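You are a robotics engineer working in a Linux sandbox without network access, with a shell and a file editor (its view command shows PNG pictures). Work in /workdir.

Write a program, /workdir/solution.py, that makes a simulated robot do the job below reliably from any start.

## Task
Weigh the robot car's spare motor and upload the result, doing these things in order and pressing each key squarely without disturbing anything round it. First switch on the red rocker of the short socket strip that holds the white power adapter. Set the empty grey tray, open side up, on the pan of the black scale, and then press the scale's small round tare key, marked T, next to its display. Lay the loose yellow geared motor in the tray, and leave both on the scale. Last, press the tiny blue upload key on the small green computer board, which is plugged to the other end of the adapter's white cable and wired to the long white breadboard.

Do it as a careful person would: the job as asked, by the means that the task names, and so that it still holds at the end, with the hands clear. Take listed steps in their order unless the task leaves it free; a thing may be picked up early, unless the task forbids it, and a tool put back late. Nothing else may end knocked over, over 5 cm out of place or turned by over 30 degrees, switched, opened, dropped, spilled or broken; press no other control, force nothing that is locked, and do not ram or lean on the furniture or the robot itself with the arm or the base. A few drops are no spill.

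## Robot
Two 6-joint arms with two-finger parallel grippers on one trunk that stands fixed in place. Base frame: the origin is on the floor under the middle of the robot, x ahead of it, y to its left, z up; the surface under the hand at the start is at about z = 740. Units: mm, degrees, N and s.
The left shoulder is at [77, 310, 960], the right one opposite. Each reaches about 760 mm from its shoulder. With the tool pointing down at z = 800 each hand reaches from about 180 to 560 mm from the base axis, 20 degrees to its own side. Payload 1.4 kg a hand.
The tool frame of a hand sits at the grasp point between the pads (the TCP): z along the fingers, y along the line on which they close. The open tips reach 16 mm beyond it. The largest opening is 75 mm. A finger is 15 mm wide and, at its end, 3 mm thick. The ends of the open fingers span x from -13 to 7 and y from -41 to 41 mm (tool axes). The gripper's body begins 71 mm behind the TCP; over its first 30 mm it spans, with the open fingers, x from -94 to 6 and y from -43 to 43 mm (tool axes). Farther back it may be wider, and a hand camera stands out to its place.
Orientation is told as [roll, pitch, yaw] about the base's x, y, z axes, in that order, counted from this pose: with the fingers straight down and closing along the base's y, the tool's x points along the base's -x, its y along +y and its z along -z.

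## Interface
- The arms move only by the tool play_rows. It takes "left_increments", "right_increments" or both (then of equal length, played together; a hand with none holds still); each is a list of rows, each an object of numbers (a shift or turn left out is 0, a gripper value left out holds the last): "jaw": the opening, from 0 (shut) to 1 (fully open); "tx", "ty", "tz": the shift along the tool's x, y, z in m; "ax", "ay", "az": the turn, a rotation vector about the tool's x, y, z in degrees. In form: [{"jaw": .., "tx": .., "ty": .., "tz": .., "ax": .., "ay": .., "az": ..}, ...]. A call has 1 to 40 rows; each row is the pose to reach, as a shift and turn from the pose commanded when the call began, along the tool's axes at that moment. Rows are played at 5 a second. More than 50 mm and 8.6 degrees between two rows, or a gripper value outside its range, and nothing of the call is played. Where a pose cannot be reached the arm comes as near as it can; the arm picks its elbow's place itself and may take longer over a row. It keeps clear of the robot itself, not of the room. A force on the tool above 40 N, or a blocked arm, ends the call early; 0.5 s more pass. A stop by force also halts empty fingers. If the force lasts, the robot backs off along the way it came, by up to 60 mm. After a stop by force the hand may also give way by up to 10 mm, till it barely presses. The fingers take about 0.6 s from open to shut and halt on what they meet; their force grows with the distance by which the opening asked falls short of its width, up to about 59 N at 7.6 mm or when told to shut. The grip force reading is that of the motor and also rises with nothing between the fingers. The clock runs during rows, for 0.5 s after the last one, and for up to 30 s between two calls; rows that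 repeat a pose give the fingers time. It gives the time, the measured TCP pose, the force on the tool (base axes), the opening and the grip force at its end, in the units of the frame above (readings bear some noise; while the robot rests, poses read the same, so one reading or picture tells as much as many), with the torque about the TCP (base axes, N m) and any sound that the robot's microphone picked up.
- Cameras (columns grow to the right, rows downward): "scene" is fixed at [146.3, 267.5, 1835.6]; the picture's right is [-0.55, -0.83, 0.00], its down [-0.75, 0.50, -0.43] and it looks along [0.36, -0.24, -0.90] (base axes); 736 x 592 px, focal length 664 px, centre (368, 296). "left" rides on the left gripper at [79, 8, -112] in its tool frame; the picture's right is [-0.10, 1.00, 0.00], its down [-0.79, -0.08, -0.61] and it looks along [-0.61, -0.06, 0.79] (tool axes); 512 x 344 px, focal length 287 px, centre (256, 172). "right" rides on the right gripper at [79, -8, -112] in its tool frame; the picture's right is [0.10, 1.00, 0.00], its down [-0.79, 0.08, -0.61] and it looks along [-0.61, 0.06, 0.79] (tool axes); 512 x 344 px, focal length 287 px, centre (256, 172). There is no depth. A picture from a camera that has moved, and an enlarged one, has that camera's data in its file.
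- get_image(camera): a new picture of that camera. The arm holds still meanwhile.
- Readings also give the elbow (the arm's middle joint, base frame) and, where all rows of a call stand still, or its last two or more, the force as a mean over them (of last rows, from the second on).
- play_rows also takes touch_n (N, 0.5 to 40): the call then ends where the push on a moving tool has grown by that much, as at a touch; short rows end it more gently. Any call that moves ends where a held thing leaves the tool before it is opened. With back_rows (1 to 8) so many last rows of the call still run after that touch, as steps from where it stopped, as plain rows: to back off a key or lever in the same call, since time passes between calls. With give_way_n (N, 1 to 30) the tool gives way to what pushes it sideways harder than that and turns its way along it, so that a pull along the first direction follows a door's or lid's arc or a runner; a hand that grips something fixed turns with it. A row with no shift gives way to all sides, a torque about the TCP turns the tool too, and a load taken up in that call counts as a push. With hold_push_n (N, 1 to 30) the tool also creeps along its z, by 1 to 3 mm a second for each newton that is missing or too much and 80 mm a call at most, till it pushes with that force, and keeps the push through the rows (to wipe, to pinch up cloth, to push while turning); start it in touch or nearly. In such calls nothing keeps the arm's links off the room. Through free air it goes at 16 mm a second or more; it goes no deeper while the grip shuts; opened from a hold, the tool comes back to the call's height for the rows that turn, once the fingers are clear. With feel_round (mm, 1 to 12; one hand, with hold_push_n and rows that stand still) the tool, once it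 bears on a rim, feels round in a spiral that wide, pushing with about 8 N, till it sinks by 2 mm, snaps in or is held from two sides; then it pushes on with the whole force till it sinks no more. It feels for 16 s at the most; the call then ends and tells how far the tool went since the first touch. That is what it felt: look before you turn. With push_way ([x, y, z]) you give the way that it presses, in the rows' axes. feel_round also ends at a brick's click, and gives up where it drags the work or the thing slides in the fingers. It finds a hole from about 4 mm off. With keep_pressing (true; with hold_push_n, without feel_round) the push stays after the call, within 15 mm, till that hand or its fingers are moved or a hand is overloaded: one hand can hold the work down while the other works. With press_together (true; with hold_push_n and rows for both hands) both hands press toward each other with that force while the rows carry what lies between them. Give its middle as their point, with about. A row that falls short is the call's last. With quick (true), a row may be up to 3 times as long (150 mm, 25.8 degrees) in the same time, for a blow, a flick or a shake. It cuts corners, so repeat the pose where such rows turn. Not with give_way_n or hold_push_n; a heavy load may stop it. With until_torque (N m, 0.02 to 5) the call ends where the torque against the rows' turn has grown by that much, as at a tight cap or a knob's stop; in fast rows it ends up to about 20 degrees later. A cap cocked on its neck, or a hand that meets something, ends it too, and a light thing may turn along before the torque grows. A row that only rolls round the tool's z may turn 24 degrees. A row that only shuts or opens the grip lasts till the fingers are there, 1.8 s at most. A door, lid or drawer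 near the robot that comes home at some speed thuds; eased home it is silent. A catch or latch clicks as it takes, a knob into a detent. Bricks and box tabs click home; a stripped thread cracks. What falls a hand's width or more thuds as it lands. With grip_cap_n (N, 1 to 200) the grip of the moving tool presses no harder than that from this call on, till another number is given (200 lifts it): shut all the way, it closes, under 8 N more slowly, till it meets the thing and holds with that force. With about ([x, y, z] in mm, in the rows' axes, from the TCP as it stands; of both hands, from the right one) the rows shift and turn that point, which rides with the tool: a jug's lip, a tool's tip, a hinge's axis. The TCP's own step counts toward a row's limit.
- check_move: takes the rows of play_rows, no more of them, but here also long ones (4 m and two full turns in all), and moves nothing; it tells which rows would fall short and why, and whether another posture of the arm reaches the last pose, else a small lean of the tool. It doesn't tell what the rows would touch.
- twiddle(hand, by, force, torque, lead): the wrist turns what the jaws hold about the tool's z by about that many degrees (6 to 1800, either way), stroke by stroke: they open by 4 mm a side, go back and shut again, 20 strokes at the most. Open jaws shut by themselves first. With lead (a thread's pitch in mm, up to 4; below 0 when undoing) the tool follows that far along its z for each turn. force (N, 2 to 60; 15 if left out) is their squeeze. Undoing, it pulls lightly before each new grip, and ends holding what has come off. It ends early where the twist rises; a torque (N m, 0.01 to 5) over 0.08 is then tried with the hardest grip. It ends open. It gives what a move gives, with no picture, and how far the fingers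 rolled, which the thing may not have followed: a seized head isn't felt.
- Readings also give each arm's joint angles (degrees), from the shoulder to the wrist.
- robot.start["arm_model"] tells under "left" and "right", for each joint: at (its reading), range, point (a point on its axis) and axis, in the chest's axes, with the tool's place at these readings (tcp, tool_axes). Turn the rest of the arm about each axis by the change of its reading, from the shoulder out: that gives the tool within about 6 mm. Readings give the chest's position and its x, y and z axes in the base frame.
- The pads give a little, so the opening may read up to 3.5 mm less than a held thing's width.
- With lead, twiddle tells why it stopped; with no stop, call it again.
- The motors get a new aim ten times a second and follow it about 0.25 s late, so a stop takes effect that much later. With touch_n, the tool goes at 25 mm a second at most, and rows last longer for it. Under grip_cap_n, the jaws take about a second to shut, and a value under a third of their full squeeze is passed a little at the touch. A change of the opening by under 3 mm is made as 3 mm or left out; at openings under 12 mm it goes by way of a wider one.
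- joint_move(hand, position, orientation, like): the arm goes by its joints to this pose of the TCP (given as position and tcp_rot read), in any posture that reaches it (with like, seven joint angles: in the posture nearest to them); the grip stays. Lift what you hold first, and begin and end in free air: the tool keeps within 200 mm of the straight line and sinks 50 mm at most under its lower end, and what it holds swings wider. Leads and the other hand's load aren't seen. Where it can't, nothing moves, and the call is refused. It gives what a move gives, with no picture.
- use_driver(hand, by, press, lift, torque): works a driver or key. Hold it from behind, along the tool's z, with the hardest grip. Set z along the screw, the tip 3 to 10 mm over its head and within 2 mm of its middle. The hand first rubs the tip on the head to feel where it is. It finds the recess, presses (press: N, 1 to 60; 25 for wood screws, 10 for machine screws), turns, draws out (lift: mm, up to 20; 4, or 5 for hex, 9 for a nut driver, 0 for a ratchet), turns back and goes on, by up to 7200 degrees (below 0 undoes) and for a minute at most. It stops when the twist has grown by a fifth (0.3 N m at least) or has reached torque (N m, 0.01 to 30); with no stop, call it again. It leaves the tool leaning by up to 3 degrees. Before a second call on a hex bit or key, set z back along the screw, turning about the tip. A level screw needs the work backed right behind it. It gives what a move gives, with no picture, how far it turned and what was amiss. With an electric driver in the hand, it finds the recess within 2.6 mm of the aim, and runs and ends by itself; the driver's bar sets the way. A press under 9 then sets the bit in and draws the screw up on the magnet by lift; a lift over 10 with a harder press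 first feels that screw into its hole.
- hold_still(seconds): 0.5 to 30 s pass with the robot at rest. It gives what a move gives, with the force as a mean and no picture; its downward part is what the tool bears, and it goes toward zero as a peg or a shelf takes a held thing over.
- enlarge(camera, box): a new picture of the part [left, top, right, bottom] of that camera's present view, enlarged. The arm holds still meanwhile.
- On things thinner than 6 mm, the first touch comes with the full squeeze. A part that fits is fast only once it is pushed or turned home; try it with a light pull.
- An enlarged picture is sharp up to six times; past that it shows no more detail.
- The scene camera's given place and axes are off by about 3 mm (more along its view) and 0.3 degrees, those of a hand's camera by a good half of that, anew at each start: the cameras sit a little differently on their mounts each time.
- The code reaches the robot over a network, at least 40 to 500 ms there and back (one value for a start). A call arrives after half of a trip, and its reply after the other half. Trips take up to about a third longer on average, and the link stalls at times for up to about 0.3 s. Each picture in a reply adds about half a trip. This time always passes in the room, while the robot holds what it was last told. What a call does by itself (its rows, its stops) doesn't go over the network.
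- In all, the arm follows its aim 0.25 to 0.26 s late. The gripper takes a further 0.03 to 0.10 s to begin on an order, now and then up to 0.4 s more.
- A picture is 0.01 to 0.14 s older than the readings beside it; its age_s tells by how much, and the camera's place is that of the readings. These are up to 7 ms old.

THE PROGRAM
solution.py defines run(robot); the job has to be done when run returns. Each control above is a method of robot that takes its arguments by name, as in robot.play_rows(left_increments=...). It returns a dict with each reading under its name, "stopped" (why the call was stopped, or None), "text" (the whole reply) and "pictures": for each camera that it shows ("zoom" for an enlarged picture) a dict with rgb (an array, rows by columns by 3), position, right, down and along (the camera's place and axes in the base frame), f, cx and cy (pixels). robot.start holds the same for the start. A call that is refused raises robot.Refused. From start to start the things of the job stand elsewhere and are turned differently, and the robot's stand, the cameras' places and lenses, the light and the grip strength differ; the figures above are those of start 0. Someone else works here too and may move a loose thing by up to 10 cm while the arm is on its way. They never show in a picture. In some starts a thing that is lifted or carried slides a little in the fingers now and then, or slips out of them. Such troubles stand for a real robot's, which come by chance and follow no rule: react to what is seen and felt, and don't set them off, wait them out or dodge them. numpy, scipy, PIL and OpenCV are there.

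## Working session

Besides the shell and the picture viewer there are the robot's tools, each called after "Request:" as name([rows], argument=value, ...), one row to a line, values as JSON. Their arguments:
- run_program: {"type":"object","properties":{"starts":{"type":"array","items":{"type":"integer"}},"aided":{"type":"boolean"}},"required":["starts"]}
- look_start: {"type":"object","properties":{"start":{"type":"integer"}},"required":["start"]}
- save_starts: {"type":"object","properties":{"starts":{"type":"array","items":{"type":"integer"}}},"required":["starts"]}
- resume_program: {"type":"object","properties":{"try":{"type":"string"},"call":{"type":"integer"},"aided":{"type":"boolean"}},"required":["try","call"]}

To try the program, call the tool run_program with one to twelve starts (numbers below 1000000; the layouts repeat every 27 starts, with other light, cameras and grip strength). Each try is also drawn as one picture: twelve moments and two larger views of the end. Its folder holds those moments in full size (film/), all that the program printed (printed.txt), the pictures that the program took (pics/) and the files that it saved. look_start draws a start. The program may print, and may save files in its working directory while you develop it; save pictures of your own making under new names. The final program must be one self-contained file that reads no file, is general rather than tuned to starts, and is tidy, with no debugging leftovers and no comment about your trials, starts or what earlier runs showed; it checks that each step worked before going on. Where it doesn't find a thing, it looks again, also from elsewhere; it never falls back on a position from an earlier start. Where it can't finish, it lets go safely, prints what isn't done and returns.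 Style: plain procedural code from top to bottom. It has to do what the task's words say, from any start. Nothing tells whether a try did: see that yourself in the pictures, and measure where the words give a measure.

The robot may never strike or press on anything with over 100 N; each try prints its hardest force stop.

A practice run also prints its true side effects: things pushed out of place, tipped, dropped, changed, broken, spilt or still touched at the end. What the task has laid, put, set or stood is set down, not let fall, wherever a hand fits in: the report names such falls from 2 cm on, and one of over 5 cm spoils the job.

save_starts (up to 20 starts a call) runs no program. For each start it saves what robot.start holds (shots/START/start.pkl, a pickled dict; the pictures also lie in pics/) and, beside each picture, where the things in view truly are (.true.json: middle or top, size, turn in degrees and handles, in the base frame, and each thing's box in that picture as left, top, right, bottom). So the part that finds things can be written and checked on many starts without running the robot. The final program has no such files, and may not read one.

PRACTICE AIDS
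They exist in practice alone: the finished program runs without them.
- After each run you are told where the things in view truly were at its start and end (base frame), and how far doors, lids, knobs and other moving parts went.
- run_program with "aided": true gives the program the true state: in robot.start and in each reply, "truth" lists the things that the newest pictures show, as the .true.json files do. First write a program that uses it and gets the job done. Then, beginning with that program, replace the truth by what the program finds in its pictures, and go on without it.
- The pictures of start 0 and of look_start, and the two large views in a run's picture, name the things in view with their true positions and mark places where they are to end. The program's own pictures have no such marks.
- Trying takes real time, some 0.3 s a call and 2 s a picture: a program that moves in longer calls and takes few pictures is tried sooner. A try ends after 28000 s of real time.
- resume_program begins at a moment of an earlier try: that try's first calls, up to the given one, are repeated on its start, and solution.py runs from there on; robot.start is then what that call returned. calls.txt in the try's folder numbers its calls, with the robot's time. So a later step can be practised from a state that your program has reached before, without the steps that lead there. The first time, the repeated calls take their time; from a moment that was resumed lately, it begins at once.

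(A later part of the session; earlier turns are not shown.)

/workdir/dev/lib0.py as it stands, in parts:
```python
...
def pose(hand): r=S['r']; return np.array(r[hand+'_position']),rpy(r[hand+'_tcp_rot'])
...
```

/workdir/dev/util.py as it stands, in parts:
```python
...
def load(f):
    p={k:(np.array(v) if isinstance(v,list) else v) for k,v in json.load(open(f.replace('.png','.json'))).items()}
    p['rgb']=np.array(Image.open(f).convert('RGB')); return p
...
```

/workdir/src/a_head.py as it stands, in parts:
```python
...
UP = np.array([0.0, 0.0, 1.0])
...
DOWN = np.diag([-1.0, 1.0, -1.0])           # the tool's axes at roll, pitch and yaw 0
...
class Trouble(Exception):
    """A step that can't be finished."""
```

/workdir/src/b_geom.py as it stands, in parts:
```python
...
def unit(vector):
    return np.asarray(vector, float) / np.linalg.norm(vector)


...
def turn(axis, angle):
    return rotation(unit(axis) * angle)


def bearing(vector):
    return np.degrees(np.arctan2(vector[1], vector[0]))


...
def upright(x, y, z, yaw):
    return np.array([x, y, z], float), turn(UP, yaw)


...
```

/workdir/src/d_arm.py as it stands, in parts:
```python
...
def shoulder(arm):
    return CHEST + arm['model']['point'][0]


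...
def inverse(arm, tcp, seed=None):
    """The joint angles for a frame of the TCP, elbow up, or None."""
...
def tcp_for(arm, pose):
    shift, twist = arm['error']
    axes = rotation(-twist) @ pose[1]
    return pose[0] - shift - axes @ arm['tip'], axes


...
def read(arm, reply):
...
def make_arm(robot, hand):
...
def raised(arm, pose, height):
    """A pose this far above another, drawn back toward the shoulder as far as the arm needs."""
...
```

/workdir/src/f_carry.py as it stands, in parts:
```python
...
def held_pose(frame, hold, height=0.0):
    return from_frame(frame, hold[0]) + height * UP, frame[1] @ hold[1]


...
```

```bash
cd /workdir; cat src/d_arm.py src/e_press.py
```

```text
# ---------------------------------------------------------------- the arms
# A pose is a frame at the fingers' end.  arm['error'] is the shift and the turn that make the pose as read
# into the pose as last seen against the things.

def forward(arm, joints):
    """The TCP's frame at these joint angles, and a point on and the direction of each joint's axis."""
    model, axes, origin, points, spins = arm['model'], np.eye(3), CHEST, [], []
    for index, angle in zip(JOINTS, joints):
        points.append(origin + axes @ model['point'][index])
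        spins.append(axes @ model['axis'][index])
        axes = axes @ turn(model['axis'][index], angle - model['at'][index])
        origin = points[-1] - axes @ model['point'][index]
    return (origin + axes @ model['tcp'], axes @ np.transpose(model['tool_axes'])), np.array(points), np.array(spins)


def shoulder(arm):
    return CHEST + arm['model']['point'][0]


def heading(arm, place):
    return bearing(place - shoulder(arm))


def inverse(arm, tcp, seed=None):
    """The joint angles for a frame of the TCP, elbow up, or None."""
    low, high = np.array(arm['model']['range'])[JOINTS].T
    low[2] = 18
    if seed is None:
        swing = heading(arm, tcp[0])
        roll = wrap(bearing(-tcp[1][:, 0]) - swing)
        swing_sign, roll_sign = (np.sign(arm['model']['axis'][index][2]) for index in (0, 6))
        seed = [swing * swing_sign, 45, 70, 60, 90, roll * roll_sign]
    joints = np.clip(seed, low, high)
    for _ in range(40):
        (origin, axes), points, spins = forward(arm, joints)
        error = np.r_[tcp[0] - origin, 200 * np.radians(rotation_vector(tcp[1] @ axes.T))]
        if np.linalg.norm(error) < 0.005:
            return joints
        jacobian = np.c_[np.cross(spins, origin - points), 200 * spins].T
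        step = np.degrees(np.linalg.solve(jacobian.T @ jacobian + 4 * np.eye(6), jacobian.T @ error))
        joints = np.clip(joints + step * min(1.0, 15 / np.abs(step).max()), low, high)
    return None


def tcp_for(arm, pose):
    shift, twist = arm['error']
    axes = rotation(-twist) @ pose[1]
    return pose[0] - shift - axes @ arm['tip'], axes


def pose_of(arm):
    shift, twist = arm['error']
    return from_frame(arm['tcp'], arm['tip']) + shift, rotation(twist) @ arm['tcp'][1]


def posture(arm, pose, seed=None):
    """Joint angles for a pose with the elbow well bent and the wrist off its stops, or None."""
    joints = inverse(arm, tcp_for(arm, pose), seed)
    return joints if joints is not None and joints[2] > 36 and abs(joints[3]) < 85 and abs(joints[5]) < 112 else None


def read(arm, reply):
    hand = arm['hand']
    axes = Rotation.from_euler('xyz', reply[hand + '_tcp_rot'], degrees=True).as_matrix() @ DOWN
    arm['tcp'] = (np.array(reply[hand + '_position']), axes)
    joints = np.array(reply[hand + '_joint angles'])[JOINTS]
    exact = inverse(arm, arm['tcp'], joints)
    arm.update(joints=joints if exact is None else exact, opening=reply[hand + '_opening'], reply=reply)


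def make_arm(robot, hand):
    arm = dict(robot=robot, hand=hand, model=robot.start['arm_model'][hand], tip=TIP, white=np.ones(3),
               error=np.zeros((2, 3)))
    read(arm, robot.start)
    pic = robot.start['pictures'][hand]
    arm['lens'] = {name: pic[name] @ arm['tcp'][1] for name in ('right', 'down', 'along')}
    arm['lens'].update({name: pic[name] for name in ('f', 'cx', 'cy')}, position=into_frame(arm['tcp'], pic['position']))
    arm['aim'] = arm['joints']
    return arm


def play(arm, aims, jaw=None, **options):
    """Play one row for each set of joint angles."""
    start, rows = forward(arm, arm['aim'])[0], []
    for aim in aims:
        origin, axes = forward(arm, aim)[0]
        numbers = np.r_[into_frame(start, origin) / 1000, rotation_vector(start[1].T @ axes)]
        rows.append(dict(zip(('tx', 'ty', 'tz', 'ax', 'ay', 'az'), numbers.tolist())))
        if jaw is not None:
            rows[-1]['jaw'] = float(jaw) / 75
    read(arm, arm['robot'].play_rows(**{arm['hand'] + '_increments': rows}, **options))
    arm['aim'] = arm['joints'] if arm['reply']['stopped'] else aims[-1]
    if arm['reply']['stopped']:
        raise Trouble('the %s arm was stopped: %s' % (arm['hand'], arm['reply']['stopped']))


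def follow(arm, path, jaw=None):
    """Go through joint angles, the aim of each joint leading it by as much as its friction holds it back."""
    before, lead, aims = arm['joints'], arm['aim'] - arm['joints'], []
    low, high = np.minimum(lead, -PLAY), np.maximum(lead, PLAY)
    for joints in path:
        lead = np.clip(lead + 6 * (joints - before), low, high)
        aims.append(joints + lead)
        before = joints
    for first in range(0, len(aims), 40):
        play(arm, aims[first:first + 40], jaw)


def line(start, end, step):
    """Frames from one to another, easing in and out, at most about a step apart."""
    spin = rotation_vector(end[1] @ start[1].T)
    count = int(1.6 * max(np.linalg.norm(end[0] - start[0]) / step, np.linalg.norm(spin) / min(6, step / 4))) + 1
    shares = (1 - np.cos(np.linspace(0, np.pi, count + 1)[1:])) / 2
    return [(start[0] + share * (end[0] - start[0]), rotation(share * spin) @ start[1]) for share in shares]


def glide(arm, pose, step=25.0, jaw=None):
    """Move the fingers' end straight to a pose."""
    path = [arm['joints']]
    for between in line(pose_of(arm), pose, step):
        path.append(inverse(arm, tcp_for(arm, between), path[-1]))
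        if path[-1] is None:
            raise Trouble('a place is out of the %s arm\'s reach' % arm['hand'])
    follow(arm, path[1:], jaw)


def creep(arm, place):
    """A small step down to a place.  The wrist alone makes the sideways part: the big joints stick too much."""
    pose = pose_of(arm)
    joints = inverse(arm, tcp_for(arm, (np.r_[pose[0][:2], place[2]], pose[1])), arm['joints'])
    if joints is None:
        raise Trouble('a place is out of the %s arm\'s reach' % arm['hand'])
    _, points, spins = forward(arm, joints)
    levers = np.cross(spins, from_frame(arm['tcp'], arm['tip']) - points)[3:5, :2]
    joints[3:5] += np.degrees(np.linalg.solve(levers.T, 0.7 * (place - pose[0])[:2]))
    follow(arm, [(arm['joints'] + joints) / 2, joints])


def lower(arm, place, lowest):
    """Creep down on the plumb line through a place till a thing holds the hand up (True) or it is at its lowest."""
    short, free_lead = 0.0, arm['aim'] - arm['joints']
    while short < 5.0 and not heard(arm, 'click'):
        height = pose_of(arm)[0][2]
        if height < lowest + 1:
            return False
        step = np.clip((height - place[2]) / 3, 2.0, 6.0)
        creep(arm, np.r_[place[:2], height - step])
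        short = max(0.0, short + 0.75 * min(step, 3.0) - (height - pose_of(arm)[0][2]))
        if short == 0:
            free_lead = arm['aim'] - arm['joints']
    arm['touch'] = arm['joints'] + free_lead
    return True


def heard(arm, sound):
    return any(line.startswith('heard') and sound in line for line in arm['reply']['text'].splitlines())


def set_jaw(arm, opening, **options):
    play(arm, [arm['aim']] * 2, opening, **options)


def rest(arm, seconds):
    read(arm, arm['robot'].hold_still(seconds=seconds))


def travel(arm, pose):
    """Swing by the joints to a pose high above the table; the error turns along with the arm."""
    arm['error'] = arm['error'] @ turn(UP, heading(arm, pose[0]) - heading(arm, pose_of(arm)[0])).T
    joints = inverse(arm, tcp_for(arm, pose))
    if joints is None:
        raise Trouble('a place is out of the %s arm\'s reach' % arm['hand'])
    origin, axes = forward(arm, joints)[0]
    angles = Rotation.from_matrix(axes @ DOWN).as_euler('xyz', degrees=True)
    read(arm, arm['robot'].joint_move(hand=arm['hand'], position=origin.tolist(), orientation=angles.tolist(),
                                      like=np.insert(joints, 2, 0).tolist()))
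    arm['aim'] = arm['joints'] if arm['reply']['stopped'] else joints
    if arm['reply']['stopped']:
        raise Trouble('the %s arm was stopped: %s' % (arm['hand'], arm['reply']['stopped']))


def raised(arm, pose, height):
    """A pose this far above another, drawn back toward the shoulder as far as the arm needs."""
    inward = unit((shoulder(arm) - pose[0]) * [1, 1, 0])
    for back in range(0, 200, 10):
        above = (pose[0] + height * UP + back * inward, pose[1])
        joints = inverse(arm, tcp_for(arm, above))
        if joints is not None and joints[2] > 42:
            break
    return above


def withdraw(arm):
    """Lift the hand clear of everything on the table."""
    for level, step in ((TABLE_Z + 75, 12.0), (TABLE_Z + 170, 25.0)):
        pose = pose_of(arm)
        if pose[0][2] < level - 10:
            glide(arm, raised(arm, pose, level - pose[0][2]) if step > 20 else (pose[0] + (level - pose[0][2]) * UP, pose[1]), step)


def park(arm):
    """Put the arm out to its side, out of the scene camera's way."""
    withdraw(arm)
    travel(arm, (np.array([270.0, SIDE[arm['hand']] * 450, 1000]), DOWN))


# ---------------------------------------------------------------- looking

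def zoom(robot, camera, view, centre, radius):
    """An enlarged picture of a ball's worth of a camera's view."""
    size = 2 * np.array([view['cx'], view['cy']])
    half = size / size[1] * view['f'] * radius / ((centre - view['position']) @ view['along'])
    half = np.clip(half, size / 12, size / 2)
    middle = np.clip(project(view, centre), half, size - half)
    box = np.round(np.r_[middle - half, middle + half]).astype(int)
    return dict(robot.enlarge(camera=camera, box=box.tolist())['pictures']['zoom'])


def hand_picture(arm, centre=None, radius=None):
    """A picture from the hand, enlarged round a place if one is given, its camera set right by the arm's error."""
    robot, pose = arm['robot'], pose_of(arm)
    view = dict(arm['lens'], position=from_frame(pose, arm['lens']['position'] - arm['tip']))
    view.update({name: pose[1] @ view[name] for name in ('right', 'down', 'along')})
    if centre is None:
        pic = dict(robot.get_image(camera=arm['hand'])['pictures'][arm['hand']])
    else:
        pic = zoom(robot, arm['hand'], view, centre, radius)
    shift, twist = arm['error'][0], rotation(arm['error'][1])
    pic.update({name: twist @ pic[name] for name in ('right', 'down', 'along')})
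    pic['position'] = pose[0] + twist @ (pic['position'] + shift - pose[0])
    pic.update(colour=(pic['rgb'] / arm['white']).astype(np.float32), opening=arm['opening'], slack=(25.0, 6.0))
    return pic


def sight(arm, frame, fit, middle=None, radius=None):
    """Look at a thing whose frame is known and set the arm's error by it.

    fit(pic, frame) finds the frame in a picture of a ball, whose middle is given in that frame.
    Returns how far this moves the estimate of the fingers' end, or None if the thing isn't there.
    """
    rest(arm, 0.7)
    seen = fit(hand_picture(arm, None if middle is None else from_frame(frame, middle), radius), frame)
    if seen is None:
        return None
    tip, fix = pose_of(arm)[0], frame[1] @ seen[1].T
    change = from_frame(frame, into_frame(seen, tip)) - tip
    error = np.array([arm['error'][0] + change, rotation_vector(fix @ rotation(arm['error'][1]))])
    if np.linalg.norm(error[0]) > 55 or np.linalg.norm(error[1]) > 14:
        return None
    arm['error'] = error
    return np.linalg.norm(change)


def calibrate(arm, spots):
    """Over bare table, learn the hand camera's white and where it sees the fingers' end."""
    for spot in spots:
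        axes = turn(UP, heading(arm, spot)) @ DOWN
        pose = (spot + 75 * UP + 45 * axes[:, 0], axes)
        if posture(arm, pose) is None:
            continue
        travel(arm, raised(arm, pose, 100))
        glide(arm, pose, jaw=45)
        rest(arm, 0.6)
        corners = [from_frame(arm['tcp'], TIP + [TIP_SIZE[0] / 2, side * (arm['opening'] + TIP_SIZE[1] / 2) / 2, 0])
                   for side in (1, -1)]
        pic = hand_picture(arm, np.mean(corners, 0), 24)
        rays = [fit_fingertip(pic, corner, arm['tcp'][1][:, 1]) for corner in corners]
        if rays[0] is not None and rays[1] is not None:
            ranges = np.linalg.lstsq(np.c_[rays[0], -rays[1]], corners[0] - corners[1], rcond=None)[0]
            shift = (pic['position'] + ranges @ rays / 2 - np.mean(corners, 0)) @ arm['tcp'][1]
            if np.linalg.norm(shift) < 12:
                table = np.median(pic['rgb'][:len(pic['rgb']) // 4].reshape(-1, 3), 0)
                arm.update(tip=TIP + shift, white=table / table[1])
                return withdraw(arm)
        withdraw(arm)
    raise Trouble('the %s hand camera found no bare table to see its fingers against' % arm['hand'])


def scene_picture(scene, centre=None, radius=None):
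    """A new picture from the scene camera, enlarged round a place if one is given."""
    if centre is None:
        pic = dict(scene['robot'].get_image(camera='scene')['pictures']['scene'])
    else:
        pic = zoom(scene['robot'], 'scene', scene['view'], centre, radius)
    pic.update(colour=(pic['rgb'] / scene['white']).astype(np.float32), slack=(0.1, 0.1))
    return pic


def make_scene(robot):
    scene = dict(robot=robot, white=np.ones(3))
    scene['view'] = scene_picture(scene)
    colour, _, seen = top_view(scene['view'], upright(*BENCH, 0), 250, 4.0)
    table = np.median(colour[seen & (colour[..., 1] >= np.percentile(colour[seen][:, 1], 65))], 0)
    scene['white'] = table / table[1]
    return scene


def free_room(pic):
    """Places on the table and how far each is from the nearest thing or edge."""
    step = 3.0
    colour, places, seen = top_view(pic, upright(*BENCH, 0), BENCH_HALF, step)
    grey = colour[..., 1]
    bare = seen & (grey > 0.68 * table_level(colour, seen)) & (np.ptp(colour, axis=-1) < 0.1 * grey)
    bare &= np.abs(grey - ndimage.median_filter(grey, 7)) < 0.08 * grey
    return places.reshape(-1, 3), step * ndimage.distance_transform_edt(np.pad(bare, 1))[1:-1, 1:-1].ravel()


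def bare_spots(arm, pic):
    """A few wide bare places on the table that are handy for an arm, the best first."""
    places, room = free_room(pic)
    away = np.abs(np.linalg.norm((places - shoulder(arm))[:, :2], axis=1) - 370)
    merit = np.minimum(room, 80) - 0.3 * away - np.maximum(320 - places[:, 0], 0)
    spots = []
    for _ in range(6):
        spots.append(places[merit.argmax()])
        merit[np.linalg.norm(places - spots[-1], axis=1) < 50] = -np.inf
    return spots


# ---------------------------------------------------------------- pressing keys

def press_axes(arm, key):
    """The steepest tool that reaches a key: leaning away from the shoulder, the long edge of its end level."""
    for tilt in range(0, 56, 2):
        axes = turn(UP, heading(arm, key)) @ turn([0, -1, 0], tilt) @ turn(UP, 90) @ DOWN
        joints = posture(arm, (key + 25 * UP, axes))
        if joints is not None and joints[2] > 42:
            return axes
    raise Trouble('a key is out of the %s arm\'s reach' % arm['hand'])


def over(key, axes, height):
    """The pose that holds the lowest edge of the fingers' end this far above a key."""
    return key + height * UP + np.clip(4 * axes[2, 1], -1, 1) * 0.35 * TIP_SIZE[1] * axes[:, 1], axes


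def aim_at(arm, frame, spot, fit, middle, radius):
    """Bring the shut fingers over a spot of a thing, till two looks agree on where they are."""
    key = from_frame(frame, spot)
    if np.linalg.norm(pose_of(arm)[0] - key) > 100:
        withdraw(arm)
        travel(arm, raised(arm, over(key, press_axes(arm, key), 0), 165))
    margin = 25
    for _ in range(7):
        axes = press_axes(arm, key)
        if margin:
            glide(arm, raised(arm, over(key, axes, 0), 55 + margin / 2.5), jaw=0)
        else:
            glide(arm, over(key, axes, 44), 15.0)
            glide(arm, over(key, axes, 30), 6.0)
        change = sight(arm, frame, fit, middle, radius + margin)
        if change is not None and margin == 0 and change < 5 and np.linalg.norm((pose_of(arm)[0] - key)[:2]) < 7:
            return True
        margin = margin + 25 if change is None else 0
    return False


def push(arm, force):
    """Press ever harder, up to a force, till a key clicks.

    Each soft joint is wound up by its share of the force, so that the fingers don't skid.
    """
    start = arm['aim']
    _, points, spins = forward(arm, arm['joints'])
    wind = np.cross(spins, from_frame(arm['tcp'], arm['tip']) - points) @ force / STIFFNESS
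    clicked = heard(arm, 'click')
    for share in (1 / 3, 2 / 3, 1.0):
        play(arm, [start + (share - 1 / 6) * wind, start + share * wind])
        clicked = clicked or heard(arm, 'click')
        if clicked:
            break
    play(arm, [start + share * wind / 2, start])
    return clicked


def press(arm, key, force):
    """Press the key that the fingers are over and lift them off it; tells whether it clicked."""
    place = over(key, pose_of(arm)[1], 0)[0]
    clicked = lower(arm, place, key[2] - 6) and push(arm, force)
    glide(arm, (pose_of(arm)[0] + 32 * UP, pose_of(arm)[1]), 8.0)
    return clicked
```

```bash
cd /workdir; cat src/f_carry.py dev/e5.py dev/log.py dev/build.sh dev/pv.py
```

```text
# ---------------------------------------------------------------- moving things
# A hold is the hand's pose in the frame of the thing that it grips.

def held_pose(frame, hold, height=0.0):
    return from_frame(frame, hold[0]) + height * UP, frame[1] @ hold[1]


def holds_at(place, yaw):
    """Holds that close across a direction, either way round, upright or pitched along it; each with its cost."""
    return [(abs(pitch) / 12, (np.array(place, float), turn(UP, yaw + side) @ turn([0, 1, 0], pitch) @ DOWN))
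            for side in (0, 180) for pitch in (0, 12, -12, 24, -24)]


def usable(arm, pose, seed=None):
    """The posture for a pose at which the hand also keeps off the robot's stand, or None."""
    bulk = from_frame(pose, BULK)
    return None if np.any((bulk[:, 0] < STAND_X) & (bulk[:, 2] < STAND_Z)) else posture(arm, pose, seed)


def carry_frames(start, goal, spin, clearance, count):
    """A thing's frames on the straight way to above a goal, as low as clearance(place, share) allows."""
    frames = []
    for share in (1 - np.cos(np.linspace(0, np.pi, count + 1))) / 2:
        place = start[0] + share * (goal[0] - start[0])
        frames.append((share, (np.r_[place[:2], clearance(place)], turn(UP, share * spin) @ start[1])))
    return frames


def plan_move(arm, start, holds, goals, clearance):
    """The cheapest hold and goal for which the whole way is usable, and the thing's turn on the way."""
    options = []
    for hold_cost, hold in holds:
        grasp = held_pose(start, hold)
        if usable(arm, grasp) is None or usable(arm, held_pose(start, hold, 45)) is None:
            continue
        for goal_cost, goal in goals:
            place = held_pose(goal, hold)
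            swings = [heading(arm, pose[0]) for pose in (grasp, place)]
            rolls = [wrap(bearing(pose[1][:, 1]) - 90 - swing) for pose, swing in zip((grasp, place), swings)]
            spin = swings[1] + rolls[1] - swings[0] - rolls[0]
            if abs(rolls[1]) < 115:
                options.append((hold_cost + goal_cost + abs(spin) / 150 + (abs(rolls[0]) > 100), hold, goal, spin))
    for _, hold, goal, spin in sorted(options, key=lambda option: option[0]):
        way = [frame for _, frame in carry_frames(start, goal, spin, clearance, 8)] + [goal]
        if all(usable(arm, held_pose(frame, hold)) is not None for frame in way[::-1]):
            return hold, goal, spin
    return None


def viewpoint(arm, axes, centre, distance):
    """A pose from which the hand camera sees a place just clear of the fingers."""
    eye = centre - distance * axes @ [-0.44, 0, 0.9]
    return raised(arm, (eye - axes @ (arm['lens']['position'] - arm['tip']), axes), 0)


def pick(arm, frame, hold, opening, fit, distance, radius):
    """Look at a thing closely, come down round it and shut the fingers; False if it isn't as expected."""
    grasp = held_pose(frame, hold)
    centre = frame[0] + grasp[1][:, 1] * ((grasp[0] - frame[0]) @ grasp[1][:, 1]) * 0.7
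    withdraw(arm)
    travel(arm, raised(arm, grasp, 170))
    for look in range(4):
        glide(arm, viewpoint(arm, grasp[1], centre, distance), jaw=opening)
        change = sight(arm, frame, fit, None if radius is None else 11 * UP, radius)
        if change is not None and change < 5:
            break
        if look == 3:
            return False
    glide(arm, held_pose(frame, hold, 45), 18.0)
    glide(arm, held_pose(frame, hold, 28), 8.0)
    if lower(arm, grasp[0], grasp[0][2]):
        play(arm, [arm['touch']])
        if pose_of(arm)[0][2] > grasp[0][2] + 8:
            return False
    set_jaw(arm, 0)
    return True


def carry(arm, start, hold, goal, spin, clearance, error):
    """Lift what the hand holds and take it to above a goal, where the arm's error is the given one."""
    errors, height = (arm['error'], error), clearance(start[0]) - start[0][2]
    for _ in range(2):
        glide(arm, held_pose(start, hold, height), 8.0)
    count = int(max(np.linalg.norm(goal[0] - start[0]) / 9, abs(spin) / 3.5)) + 2
    path = [arm['joints']]
    for share, frame in carry_frames(start, goal, spin, clearance, count)[1:]:
        arm['error'] = errors[0] + share * (errors[1] - errors[0])
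        path.append(inverse(arm, tcp_for(arm, held_pose(frame, hold)), path[-1]))
        if path[-1] is None:
            raise Trouble('a place is out of the %s arm\'s reach' % arm['hand'])
    for first in range(1, len(path), 12):
        follow(arm, path[first:first + 12])


def set_down(arm, place, opening):
    """Lower what the hand holds till it stands, let go of it and lift the fingers straight out."""
    if lower(arm, place, place[2] - 25):
        play(arm, [arm['touch']] * 2)
    for width in (arm['opening'] + 6, opening):
        set_jaw(arm, width)
    glide(arm, (pose_of(arm)[0] + 40 * UP, pose_of(arm)[1]), 8.0)


def finger_cost(pic, frame, hold, sides, opening):
    """A cost for holds at which a finger would come down close to some other thing."""
    pose = held_pose(frame, hold)
    spots = [[x, side * (opening / 2 + y), 0] for side in sides for x in (-12, 0, 12) for y in (2, 12)]
    colour = sample(pic['colour'], project(pic, from_frame(pose, spots) + 8 * UP)[None])[0]
    return 6 * np.mean((colour[:, 1] < 0.45 * pic['table']) | (yellowness(colour) > 0.3))


def sight_scale(arm, scale):
    """The arm's error near the pan, from a look at the display."""
    axes = scale[1] @ turn(UP, 90) @ DOWN
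    pose = viewpoint(arm, axes, from_frame(scale, [-30, 0, 0]), 220)
    withdraw(arm)
    travel(arm, raised(arm, pose, 100))
    for look in range(4):
        glide(arm, raised(arm, viewpoint(arm, axes, from_frame(scale, [-30, 0, 0]), 220), 0), jaw=0)
        change = sight(arm, scale, refit_scale, np.zeros(3), 40 if look else 65)
        if change is not None and change < 5:
            return arm['error']
    return None


def move_tray(arm, pic, tray, scale, error):
    """Take the tray by a wall and set it on the pan, its long side along the scale's front."""
    holds = []
    for wall, yaw in ((TRAY[0] / 2, 0), (TRAY[1] / 2, 90), (TRAY[0] / 2, 180), (TRAY[1] / 2, 270)):
        for aside in (0, 20, -20):
            for cost, hold in holds_at(turn(UP, yaw) @ [wall - 1.5, aside, 6], yaw + 90):
                outer = np.sign(hold[1][:, 1] @ turn(UP, yaw)[:, 0])
                holds.append((cost + abs(aside) / 8 + finger_cost(pic, tray, hold, [outer], 30), hold))
    goals = [(abs(askew) / 8, (from_frame(scale, PAN), scale[1] @ turn(UP, yaw + askew)))
             for yaw in (0, 180) for askew in (0, 10, -10, 20, -20)]

    def clearance(place):
        return SCALE_Z + 18

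    plan = plan_move(arm, tray, holds, goals, clearance)
    if plan is None:
        raise Trouble('the tray is out of reach')
    hold, goal, spin = plan
    if pick(arm, tray, hold, 30, refit_tray, 280, None):
        carry(arm, tray, hold, goal, spin, clearance, error)
        set_down(arm, held_pose(goal, hold)[0], 22)


def move_motor(arm, pic, motor, tray, error):
    """Take the motor by its gearbox and lay it in the tray."""
    holds = [(cost + finger_cost(pic, motor, hold, [1, -1], 40), hold) for cost, hold in holds_at([4, 0, 5], 0)]
    inward = tray[1][:, 0] * np.sign((shoulder(arm) - tray[0]) @ tray[1][:, 0])
    goals = [(shift / 30, upright(*(tray[0] + shift * inward + 2 * UP), yaw))
             for shift in (0, 12, 22) for yaw in range(0, 360, 15)]

    def clearance(place):
        beyond = np.max(np.abs(into_frame(tray, place)[:2]) - TRAY[:2] / 2)
        return np.interp(beyond, [45, 85], [tray[0][2] + TRAY[2] + 13, SCALE_Z + 14])

    plan = plan_move(arm, motor, holds, goals, clearance)
    if plan is None:
        raise Trouble('the motor is out of reach')
    hold, goal, spin = plan
    if pick(arm, motor, hold, 40, refit_motor, 200, 48) and 12 < arm['opening'] < 25:
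        carry(arm, motor, hold, goal, spin, clearance, error)
        set_down(arm, held_pose(goal, hold)[0], 34)


def refit_rocker(pic, frame):
    return fit_rocker(pic, frame[0])[0]


def refit_scale(pic, frame):
    return fit_scale(pic, frame[0], (90, 90))


def refit_board(pic, frame):
    return fit_board(pic, from_frame(frame, RINGS.mean(0)))


def refit_tray(pic, frame):
    rough = match_tray(pic, frame[0], (150, 150))
    if rough is None:
        return None
    yaw = bearing(frame[1][:, 0])
    return fit_tray(dict(pic, slack=(10.0, 1.0)), upright(*rough[0], yaw + wrap(bearing(rough[1][:, 0]) - yaw, 180)))


def refit_motor(pic, frame):
    for rough in motor_candidates(pic, frame[0], (70, 70)):
        return fit_motor(dict(pic, slack=(10.0, 1.5)), rough)
    return None


def run(robot):
    left, right = make_arm(robot,'left'), make_arm(robot,'right')
    park(left); park(right)
    scene=make_scene(robot); pic=scene_picture(scene)
    near=rocker_candidates(pic,BENCH,BENCH_HALF)[0][0]
    rocker,on=fit_rocker(scene_picture(scene,near,60),near)
    scale=fit_scale(pic,BENCH,BENCH_HALF)
    for near in board_candidates(pic,BENCH,BENCH_HALF):
        board=fit_board(scene_picture(scene,near,85),near)
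        if board: break
    calibrate(left,bare_spots(left,pic))
    a=aim_at(left,rocker,ROCKER_SPOT,refit_rocker,np.zeros(3),20)
    c=press(left,from_frame(rocker,ROCKER_SPOT),-5*UP+1.5*rocker[1][:,0]); rest(left,.6)
    print('rocker',a,c,fit_rocker(hand_picture(left,rocker[0],25),rocker[0])[1]); park(left)
    calibrate(right,bare_spots(right,pic)); print(left['tip'],right['tip'])
    error=sight_scale(right,scale); park(right)
    def survey():
        pic=scene_picture(scene); c,_,s=top_view(pic,upright(*BENCH,0),250,4.); pic['table']=table_level(c,s); return pic
    pic=survey(); tray=match_tray(pic,BENCH*[.8,1,1],(260,350))
    move_tray(right,pic,tray,scale,error); park(right)
    scene_picture(scene); scene_picture(scene,from_frame(scale,[0,85,0]),130)
    a=aim_at(right,scale,TARE_KEY,refit_scale,np.array([12.,0,0]),42)
    c=press(right,from_frame(scale,TARE_KEY),-5*UP); hand_picture(right,scale[0],50); print('tare',a,c); park(right)
    pic=survey(); motor=motor_candidates(pic,BENCH,BENCH_HALF)[0]
    move_motor(right,pic,motor,(from_frame(scale,PAN),scale[1]),error); park(right)
    scene_picture(scene); scene_picture(scene,from_frame(scale,[0,85,0]),130)
    a=aim_at(right,board,UPLOAD_KEY,refit_board,RINGS.mean(0),42)
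    c=press(right,from_frame(board,UPLOAD_KEY),-5*UP); print('upload',a,c)
    park(right)

# ---- dev logging
import pickle, time as _t
np.set_printoptions(precision=1,suppress=True,linewidth=220)
LOG=open('log.txt','w'); REF={'p':np.zeros(3)}; PICS=[]
def log(*a): print(*a,file=LOG); LOG.flush()
_read=read
def read(arm,reply):
    _read(arm,reply); h=arm['hand']
    ex=[l for l in reply['text'].split('\n') if l and not l.startswith(('left','right','chest','time'))]
    arm['ex']=ex
_play=play
def play(arm,aims,jaw=None,**o):
    import inspect
    try: _play(arm,aims,jaw,**o)
    finally:
        r=arm['reply']; h=arm['hand']
        log('%.1f'%r['time_s'],h[0],'/'.join(f.function for f in inspect.stack()[1:5] if f.function not in('follow','<module>'))[:28],len(aims),pose_of(arm)[0]-REF['p'],'lead',np.array2string(arm['aim']-arm['joints'],precision=2),'F',np.array(r[h+'_force']),'o',arm['opening'],' '.join(arm['ex'])[:150])
_sight=sight
def sight(arm,frame,*a):
    c=_sight(arm,frame,*a); log('  sight',None if c is None else round(c,1),'error',arm['error'].ravel(),'tip rel',pose_of(arm)[0]-frame[0]); PICS[-1]['frame']=frame; return c
_pm=plan_move
def plan_move(arm,start,*a):
    t=_t.time(); p=_pm(arm,start,*a); log('  plan',start[0],'%.0f'%bearing(start[1][:,0]),p and ('hold',p[0][0],'y',p[0][1][:,1],'z',p[0][1][:,2],'goal',p[1][0],'%.0f'%bearing(p[1][1][:,0]),'spin %.0f'%p[2]),'%.1fs'%(_t.time()-t)); return p
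_hp=hand_picture
def hand_picture(arm,centre=None,radius=None):
    p=_hp(arm,centre,radius); PICS.append({k:v for k,v in p.items() if k!='colour'}|dict(white=arm['white'],centre=centre,cam=arm['hand'],pose=pose_of(arm))); log('  pic',len(PICS)-1); return p
_sp=scene_picture
def scene_picture(scene,centre=None,radius=None):
    p=_sp(scene,centre,radius); PICS.append({k:v for k,v in p.items() if k!='colour'}|dict(white=scene['white'],centre=centre,cam='scene')); log('  scenepic',len(PICS)-1); return p
_lower=lower
def lower(arm,place,lowest):
    REF['p']=place.copy(); log('  lower to',place,'tilt %.0f'%np.degrees(np.arccos(-pose_of(arm)[1][2,2])),'q',arm['joints']); r=_lower(arm,place,lowest); log('  LOWERED',r,pose_of(arm)[0]-place)
    if CONTACT_PICS: hand_picture(arm,place,45)
    return r
CONTACT_PICS=True
_travel=travel
def travel(arm,pose):
    REF['p']=np.zeros(3); _travel(arm,pose); log('%.1f'%arm['reply']['time_s'],arm['hand'][0],'travel',pose_of(arm)[0],arm['joints'],'lead',np.array2string(arm['aim']-arm['joints'],precision=2),' '.join(arm['ex'])[:150])
_run=run
def run(robot):
    try: _run(robot)
    finally: pickle.dump(PICS,open('pics.pkl','wb'))
#!/bin/bash
# build.sh main.py [nolog]
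cd /workdir; cat src/[a-y]_*.py $1 > solution.py; [ -z "$2" ] && cat dev/log.py >> solution.py; python3 -m py_compile solution.py; rm -rf __pycache__
import pickle,sys,glob,cv2,numpy as np
from util import save
ims=[]
for a in sys.argv[2:]:
    d,idx=a.split(':'); P=pickle.load(open(glob.glob(f'../runs/{d}*/pics.pkl')[0] if '_' not in d else f'../runs/{d}/pics.pkl','rb'))
    for i in idx.split(','):
        im=P[int(i)]['rgb'].copy(); im=cv2.resize(im,(im.shape[1]*344//im.shape[0],344),interpolation=cv2.INTER_AREA); cv2.putText(im,f'{d} {i}',(4,14),0,.5,(255,0,255),1); ims.append(im)
save('a.png',ims,int(sys.argv[1]))
```

```bash
cd /workdir; cat runs/012_start9/printed.txt | tail -20; sed 's/glide\///; s/   */ /g; s/array//g' runs/012_start9/log.txt | cut -c1-190 | tail -32; python3 -c "
import pickle
s=pickle.load(open('shots/9/start.pkl','rb'))
print(s['arm_model']['right'])
"; cat dev/util.py dev/vis.py
```

```text
  File "solution.py", line 1088, in run
    try: _run(robot)
         ~~~~^^^^^^^
  File "solution.py", line 1037, in run
    move_tray(right,pic,tray,scale,error); park(right)
    ~~~~~~~~~^^^^^^^^^^^^^^^^^^^^^^^^^^^^
  File "solution.py", line 967, in move_tray
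    if pick(arm, tray, hold, 30, refit_tray, 280, None):
       ~~~~^^^^^^^^^^^^^^^^^^^^^^^^^^^^^^^^^^^^^^^^^^^^
  File "solution.py", line 884, in pick
    travel(arm, raised(arm, grasp, 170))
    ~~~~~~^^^^^^^^^^^^^^^^^^^^^^^^^^^^^^
  File "solution.py", line 1085, in travel
    REF['p']=np.zeros(3); _travel(arm,pose); log('%.1f'%arm['reply']['time_s'],arm['hand'][0],'travel',pose_of(arm)[0],arm['joints'],'lead',np.array2string(arm['aim']-arm['joints'],precision=2),' '.join(arm['ex'])[:150])
                          ~~~~~~~^^^^^^^^^^
  File "solution.py", line 612, in travel
    raise Trouble('a place is out of the %s arm\'s reach' % arm['hand'])
<run_path>.Trouble: a place is out of the right arm's reach
 sight 1.1 error [ 0.8 14.8 -2.1 0.7 -1.2 -2.4] tip rel [ 6.1 -0.6 37.1]
 lower to [628.2 245.9 788.7] tilt 16 q [ 1.7 62. 47.1 55.6 89. 89. ]
24.9 l creep/lower/lower 2 [ 0.8 -0.9 23.3] lead [ 0.12 0.52 0.67 -0.34 0.22 0.2 ] F [2.5 0.3 1.9] o 0.0 
26.3 l creep/lower/lower 2 [-2.5 -0.4 13.2] lead [ 0.1 0.59 -0.02 -0.18 0.23 0.24] F [-14.6 2. 0. ] o 0.0 
27.6 l creep/lower/lower 2 [-2.5 -0.3 8.9] lead [ 0.14 0.46 0.66 -0.94 0.44 0.25] F [-4.3 0.5 0.6] o 0.0 
28.8 l creep/lower/lower 2 [-0. 0.6 5.8] lead [ 0.15 0.63 0.48 -0.6 0.23 0.24] F [7. 1.2 0.8] o 0.0 
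29.9 l creep/lower/lower 2 [0.4 0. 4.9] lead [ 0.12 0.67 0.6 -0.68 -0.23 0.18] F [-1.6 -0.1 2.3] o 0.0 
31.2 l creep/lower/lower 2 [ 1.4 -0.3 3. ] lead [ 0.09 0.72 0.42 -0.19 -0.24 0.15] F [6. 0.2 0.6] o 0.0 
32.4 l creep/lower/lower 2 [2.5 0.1 0.3] lead [ 0.14 0.87 -0.12 0.8 0.16 0.19] F [3.1 0.6 2. ] o 0.0 heard: click
 LOWERED True [2.5 0.1 0.3]
 pic 8
33.9 l push/press/run/run 2 [ 2.6 0.1 -0. ] lead [0.06 1.43 0.19 0.76 0.47 0.19] F [1.7 0.8 5. ] o 0.0 
35.1 l push/press/run/run 2 [ 2.6 -0. 0.4] lead [0.16 0.56 0.53 0.25 0.26 0.18] F [-5.8 -0.3 0.8] o 0.0 
37.3 l press/run 7 [ 1.4 -0.2 26.1] lead [ 0.13 -1.53 0.21 -0.08 0.24 0.16] F [-1.3 0.3 -2.3] o 0.0 
 pic 9
41.2 l withdraw/park 7 [-27.8 2.5 126.5] lead [-0.14 -1.47 0.61 -0.5 -0.23 -0.26] F [ 2.7 -0.9 -1.1] o 0.0 
42.9 l travel [272.4 451.1 998.5] [-27.9 8.6 88.5 84. 89.4 -25.4] lead [-0.25 -0.7 0.39 0.16 -0.42 -0.41] 
44.7 r travel [ 329.9 -137.8 919. ] [31. 18.7 92.9 67.6 89.8 -0.6] lead [0.18 0.52 0.38 0. 0.21 0.63] 
46.9 r calibrate/run 7 [ 325.1 -138.7 813.5] lead [ 0.1 0.31 0.3 -0.49 0.22 0.09] F [-0.9 -0.3 1.8] o 45.1 
 pic 10
50.9 r withdraw/calibrate 7 [ 321. -141. 908.9] lead [ 0.22 -0.75 -0.49 0.14 0.22 0.21] F [-3.1 -2.4 -2.3] o 45.1 
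52.5 r travel [ 480.7 -171.3 935.2] [ 22.7 44.6 49.8 85. 90.1 -67.1] lead [-0.15 1.01 -0.66 0.24 -0.14 -0.36] 
54.6 r sight_scale/run 7 [ 500.6 -165.8 828.3] lead [-0.17 1.06 -0.23 0.29 -0.17 -0.3 ] F [-1.8 0.1 1.3] o 0.0 
 pic 11
 sight 19.5 error [ 4.7 18.8 1.9 2.1 -2.3 2.7] tip rel [-35.3 -1.5 72.1]
57.7 r sight_scale/run 2 [ 498.4 -165.8 826.3] lead [-0.23 0.83 -0.95 0.52 0.35 0.18] F [-11.9 -3.5 -1. ] o 0.0 
 pic 12
 sight 2.3 error [ 3.8 18.7 -0.2 2.7 -3. 2.4] tip rel [-43. -20.4 66.2]
61.6 r withdraw/park 6 [ 487.5 -169.1 908.6] lead [ 0.09 -1.07 -0.45 0.06 0.3 0.17] F [ 5.8 2.2 -0.9] o 0.0 
63.2 r travel [ 271.1 -450.7 995.7] [-32.9 8.1 90.2 85.9 91.6 -30.6] lead [-0.16 -0.53 -0.49 0.62 -0.21 0.03] 
 scenepic 13
 plan [313.5 50. 740. ] 140 ('hold', ([ -0. , -53.5, 6. ]), 'y', ([0., 1., 0.]), 'z', ([ 0.2, -0. , -1. ]), 'goal', ([540.6, -41.6, 758. ]), '0', 'spin -140') 0.6s
{'at': [27.2, 9.45, 0.0, 86.67, 84.5, 89.69, 27.08], 'range': [[-148.0, 173.0], [-88.0, 118.0], [0.0, 0.0], [2.0, 175.0], [-88.0, 88.0], [2.0, 178.0], [-118.0, 118.0]], 'point': [[60.0, -300.0, -40.9], [77.8, -290.8, 0.0], [77.8, -290.8, 0.0], [116.3, -271.0, 260.4], [338.7, -156.8, 294.0], [373.1, -139.1, 219.6], [337.6, -157.2, 184.7]], 'axis': [[0.0, 0.0, 1.0], [-0.457, 0.8894, 0.0], [0.0, 0.0, 0.0], [-0.457, 0.8894, 0.0], [-0.457, 0.8894, 0.0], [-0.8894, -0.457, 0.0108], [-0.0121, -0.0001, -0.9999]], 'slides': [False, False, False, False, False, False, False], 'tcp': [292.0, -157.3, 54.2], 'tool_axes': [[-0.9999, -0.002, 0.0121], [-0.002, 1.0, 0.0], [-0.0121, -0.0001, -0.9999]]}
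import numpy as np, json, cv2
from PIL import Image
def load(f):
    p={k:(np.array(v) if isinstance(v,list) else v) for k,v in json.load(open(f.replace('.png','.json'))).items()}
    p['rgb']=np.array(Image.open(f).convert('RGB')); return p
def proj(p,X):
    d=np.asarray(X,float)-p['position']; z=d@p['along']
    return np.stack([p['cx']+p['f']*(d@p['right'])/z, p['cy']+p['f']*(d@p['down'])/z],-1)
def onplane(p,uv,z):
    uv=np.asarray(uv,float)
    d=p['along']+((uv[...,:1]-p['cx'])*p['right']+(uv[...,1:]-p['cy'])*p['down'])/p['f']
    return p['position']+d*((z-p['position'][2])/d[...,2:])
def ortho(p,c,half,res,yaw=0,grid=0):
    n=int(2*half/res); a=(np.arange(n)-n/2+.5)*res
    U,V=np.meshgrid(a,-a); cs,sn=np.cos(np.radians(yaw)),np.sin(np.radians(yaw))
    X=np.stack([c[0]+cs*U-sn*V,c[1]+sn*U+cs*V,np.full_like(U,c[2])],-1)
    uv=(proj(p,X)-.5).astype(np.float32)
    im=cv2.remap(p['rgb'],uv[...,0],uv[...,1],cv2.INTER_CUBIC)
    if grid:
        for k in np.arange(-(half//grid)*grid,half+.01,grid):
            for l in np.arange(-(half//grid)*grid,half+.01,grid):
                cv2.circle(im,(int(n/2+k/res),int(n/2+l/res)),2 if k or l else 3,(255,0,255),-1)
    return im
def save(f,ims,n=3):
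    h=max(i.shape[0] for i in ims); w=max(i.shape[1] for i in ims)
    W=np.zeros((h*((len(ims)+n-1)//n),w*n,3),np.uint8)
    for i,im in enumerate(ims):
        if im.ndim==2: im=np.dstack([im]*3)
        W[(i//n)*h:(i//n)*h+im.shape[0],(i%n)*w:(i%n)*w+im.shape[1]]=im
    I=Image.fromarray(W)
    if I.width>2000: I=I.resize((2000,I.height*2000//I.width),Image.LANCZOS)
    I.save(f)
import pickle,glob,json,sys
for f in ('a_head','b_geom','c_find'): exec(open(f'/workdir/src/{f}.py').read())
np.set_printoptions(precision=1,suppress=True,linewidth=220)
AREA=(np.array([535.,-70,740]),(370,530))
def white_of(p):
    p['colour']=p['rgb'].astype(np.float32)
    c,pl,seen=top_view(p,upright(450,-50,740,0),250,4); c=c[seen]; w=np.median(c[c[:,1]>=np.percentile(c[:,1],65)],0); return w/w[1]
def prep(p,w,op=None):
    p['colour']=(p['rgb']/w).astype(np.float32)
    if op is not None: p['opening']=op
    return p
def yaw(f): return bearing(f[1][:,0])
```

View /workdir/start0/pics/000_scene.png

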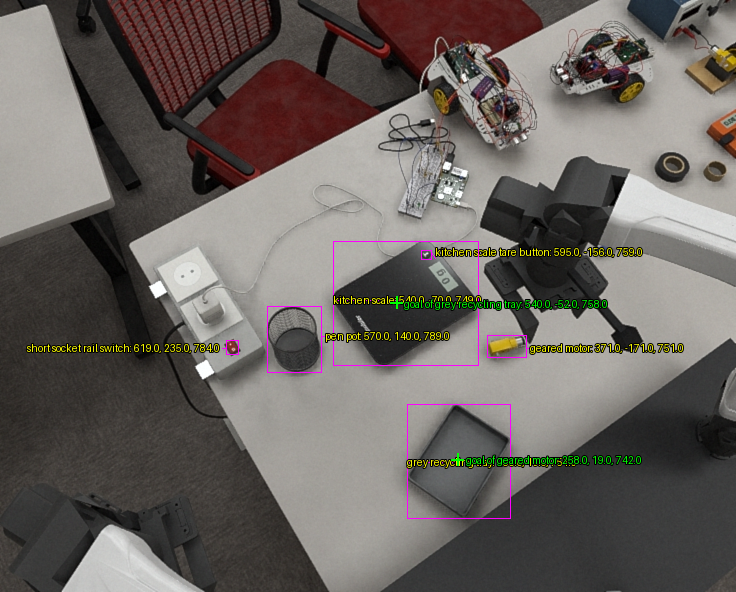

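```bash
cd /workdir; cat > dev/off.py <<'EOF'
import pickle,glob,json,sys,time
for f in sorted(glob.glob('/workdir/src/[a-y]_*.py')): exec(open(f).read())
np.set_printoptions(precision=1,suppress=True,linewidth=220)
class R: pass
def arms(n):
    r=R(); r.start=pickle.load(open(f'/workdir/shots/{n}/start.pkl','rb')); return make_arm(r,'left'),make_arm(r,'right')
def yaw(f): return bearing(f[1][:,0])
def reprep(p):
    p['colour']=(p['rgb']/p['white']).astype(np.float32); return p
def pics(d): return [reprep(p) for p in pickle.load(open(glob.glob(f'/workdir/runs/{d}*/pics.pkl')[0],'rb'))]
EOF
cat > dev/t14.py <<'EOF'
exec(open('/workdir/dev/off.py').read())
l,r=arms(9)
tray=upright(313.5,50,740,140)
hold=(np.array([0,-53.5,6]),turn([0,1,0],-12)@DOWN)
print(hold[1][:,1],hold[1][:,2])
r['error']=np.array([[3.8,18.7,-.2],[2.7,-3,2.4]])@turn(UP,-55).T
g=held_pose(tray,hold)
for h in (0,45,100,170):
    print(h,inverse(r,tcp_for(r,(g[0]+h*UP,g[1]))))
EOF
python3 dev/t14.py
```

```text
[0. 1. 0.] [ 0.2  0.  -1. ]
0 [ 53.9  57.   69.2  54.   74.3 -83.5]
45 [ 53.9  53.1  65.8  61.2  74.3 -83.5]
100 [ 53.9  50.4  58.2  71.6  74.3 -83.5]
170 None
```

```bash
cd /workdir; python3 - <<'EOF'
import re
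s=open('src/d_arm.py').read()
a=s.index('def raised'); b=s.index('def withdraw')
s=s[:a]+'''def raised(arm, pose, height):
    """A pose this far above another, drawn back toward the shoulder and leant outward as far as the arm needs."""
    inward = unit((shoulder(arm) - pose[0]) * [1, 1, 0])
    for effort in range(24):
        for lean in range(min(effort, 8) + 1):
            above = (pose[0] + height * UP + 12 * (effort - lean) * inward, turn(np.cross(UP, inward), 4 * lean) @ pose[1])
            joints = inverse(arm, tcp_for(arm, above))
            if joints is not None and joints[2] > 42 and joints[3] < 83:
                return above
    raise Trouble('a place is out of the %s arm\\'s reach' % arm['hand'])


'''+s[b:]
open('src/d_arm.py','w').write(s)
EOF
cat >> dev/t14.py <<'EOF'
t=time.time(); a=raised(r,g,170); print(a[0]-g[0],a[1][:,2],g[1][:,2],inverse(r,tcp_for(r,a)),time.time()-t)
EOF
python3 dev/t14.py; dev/build.sh dev/e5.py
```

```text
[0. 1. 0.] [ 0.2  0.  -1. ]
0 [ 53.9  57.   69.2  54.   74.3 -83.5]
45 [ 53.9  53.1  65.8  61.2  74.3 -83.5]
100 [ 53.9  50.4  58.2  71.6  74.3 -83.5]
170 None
[  0.   0. 170.] [-0.1  0.2 -1. ] [-0.2  0.1 -1. ] [ 54.   44.8  52.3  79.1  74.5 -83.2] 0.036832332611083984
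```

Request:
run_program(starts=[9], aided=true)

```text
start 9: the program crashed; ended at 174 s after 126 calls; force stops 0; side effects: spare motor is still touched; picture: runs/013_start9/film.png
truly, at the start (base frame, mm): short socket rail switch middle [619.0, 235.0, 784.0], turned to -12.0 degrees (shut -12.0, open 12.0); grey recycling tray middle [313.0, 39.0, 751.0], turned 142.0 degrees; kitchen scale pan top [540.0, -52.0, 758.0], turned 0.0 degrees; kitchen scale tare button middle [595.0, -156.0, 759.0], slid to -0.0 (shut 0.0, open 2.0); geared motor middle [310.0, -224.0, 751.0], turned -113.0 degrees; grey recycling tray floor top [313.0, 39.0, 742.0], turned 142.0 degrees; marker pen middle [430.0, -340.0, 749.0], turned -70.0 degrees; kitchen scale middle [540.0, -70.0, 749.0], turned 0.0 degrees
truly, at the end (base frame, mm): short socket rail switch middle [621.0, 235.0, 784.0], turned to 12.0 degrees (shut -12.0, open 12.0); grey recycling tray middle [536.0, -49.0, 769.0], turned 0.0 degrees; kitchen scale pan top [540.0, -52.0, 758.0], turned 0.0 degrees; kitchen scale tare button middle [595.0, -156.0, 759.0], slid to -0.0 (shut 0.0, open 2.0); geared motor middle [310.0, -225.0, 782.0], turned -113.0 degrees; grey recycling tray floor top [536.0, -49.0, 760.0], turned 0.0 degrees; marker pen middle [430.0, -340.0, 749.0], turned -70.0 degrees; kitchen scale middle [540.0, -70.0, 749.0], turned 0.0 degrees; pliers middle [427.0, -520.0, 748.0], turned -98.0 degrees; computer power plug middle [651.0, -288.0, 744.0], turned -54.0 degrees; jumper wire middle [702.0, -227.0, 781.0]; single-board computer middle [701.0, -293.0, 750.0], turned -54.0 degrees; jumper wire middle [721.0, -273.0, 810.0]; jumper wire middle [736.0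, -255.0, 802.0]; jumper wire middle [742.0, -244.0, 812.0]; long breadboard middle [740.0, -255.0, 751.0], turned -54.0 degrees
truly, parts that move: short socket rail switch turns from -12 (shut) to 12 (open) degrees: -12 at the start, -12 to 12 on the way, 12 at the end; kitchen scale tare button slides from 0 (shut) to 2 (open) mm: -0 at the start, -0 to 1.9 on the way, -0 at the end; upload button slides from 0 (shut) to 1 (open) mm: -0 at the start, -0 to -0 on the way, -0 at the end
rocker True True True
[5.2 0.7 9.9] [ 2.6  1.  14.1]
tare True True
Traceback (most recent call last):
  File "solution.py", line 1089, in run
    try: _run(robot)
         ~~~~^^^^^^^
  File "solution.py", line 1043, in run
    move_motor(right,pic,motor,(from_frame(scale,PAN),scale[1]),error); park(right)
    ~~~~~~~~~~^^^^^^^^^^^^^^^^^^^^^^^^^^^^^^^^^^^^^^^^^^^^^^^^^^^^^^^^
  File "solution.py", line 989, in move_motor
    carry(arm, motor, hold, goal, spin, clearance, error)
    ~~~~~^^^^^^^^^^^^^^^^^^^^^^^^^^^^^^^^^^^^^^^^^^^^^^^^
  File "solution.py", line 914, in carry
    raise Trouble('a place is out of the %s arm\'s reach' % arm['hand'])
<run_path>.Trouble: a place is out of the right arm's reach
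```

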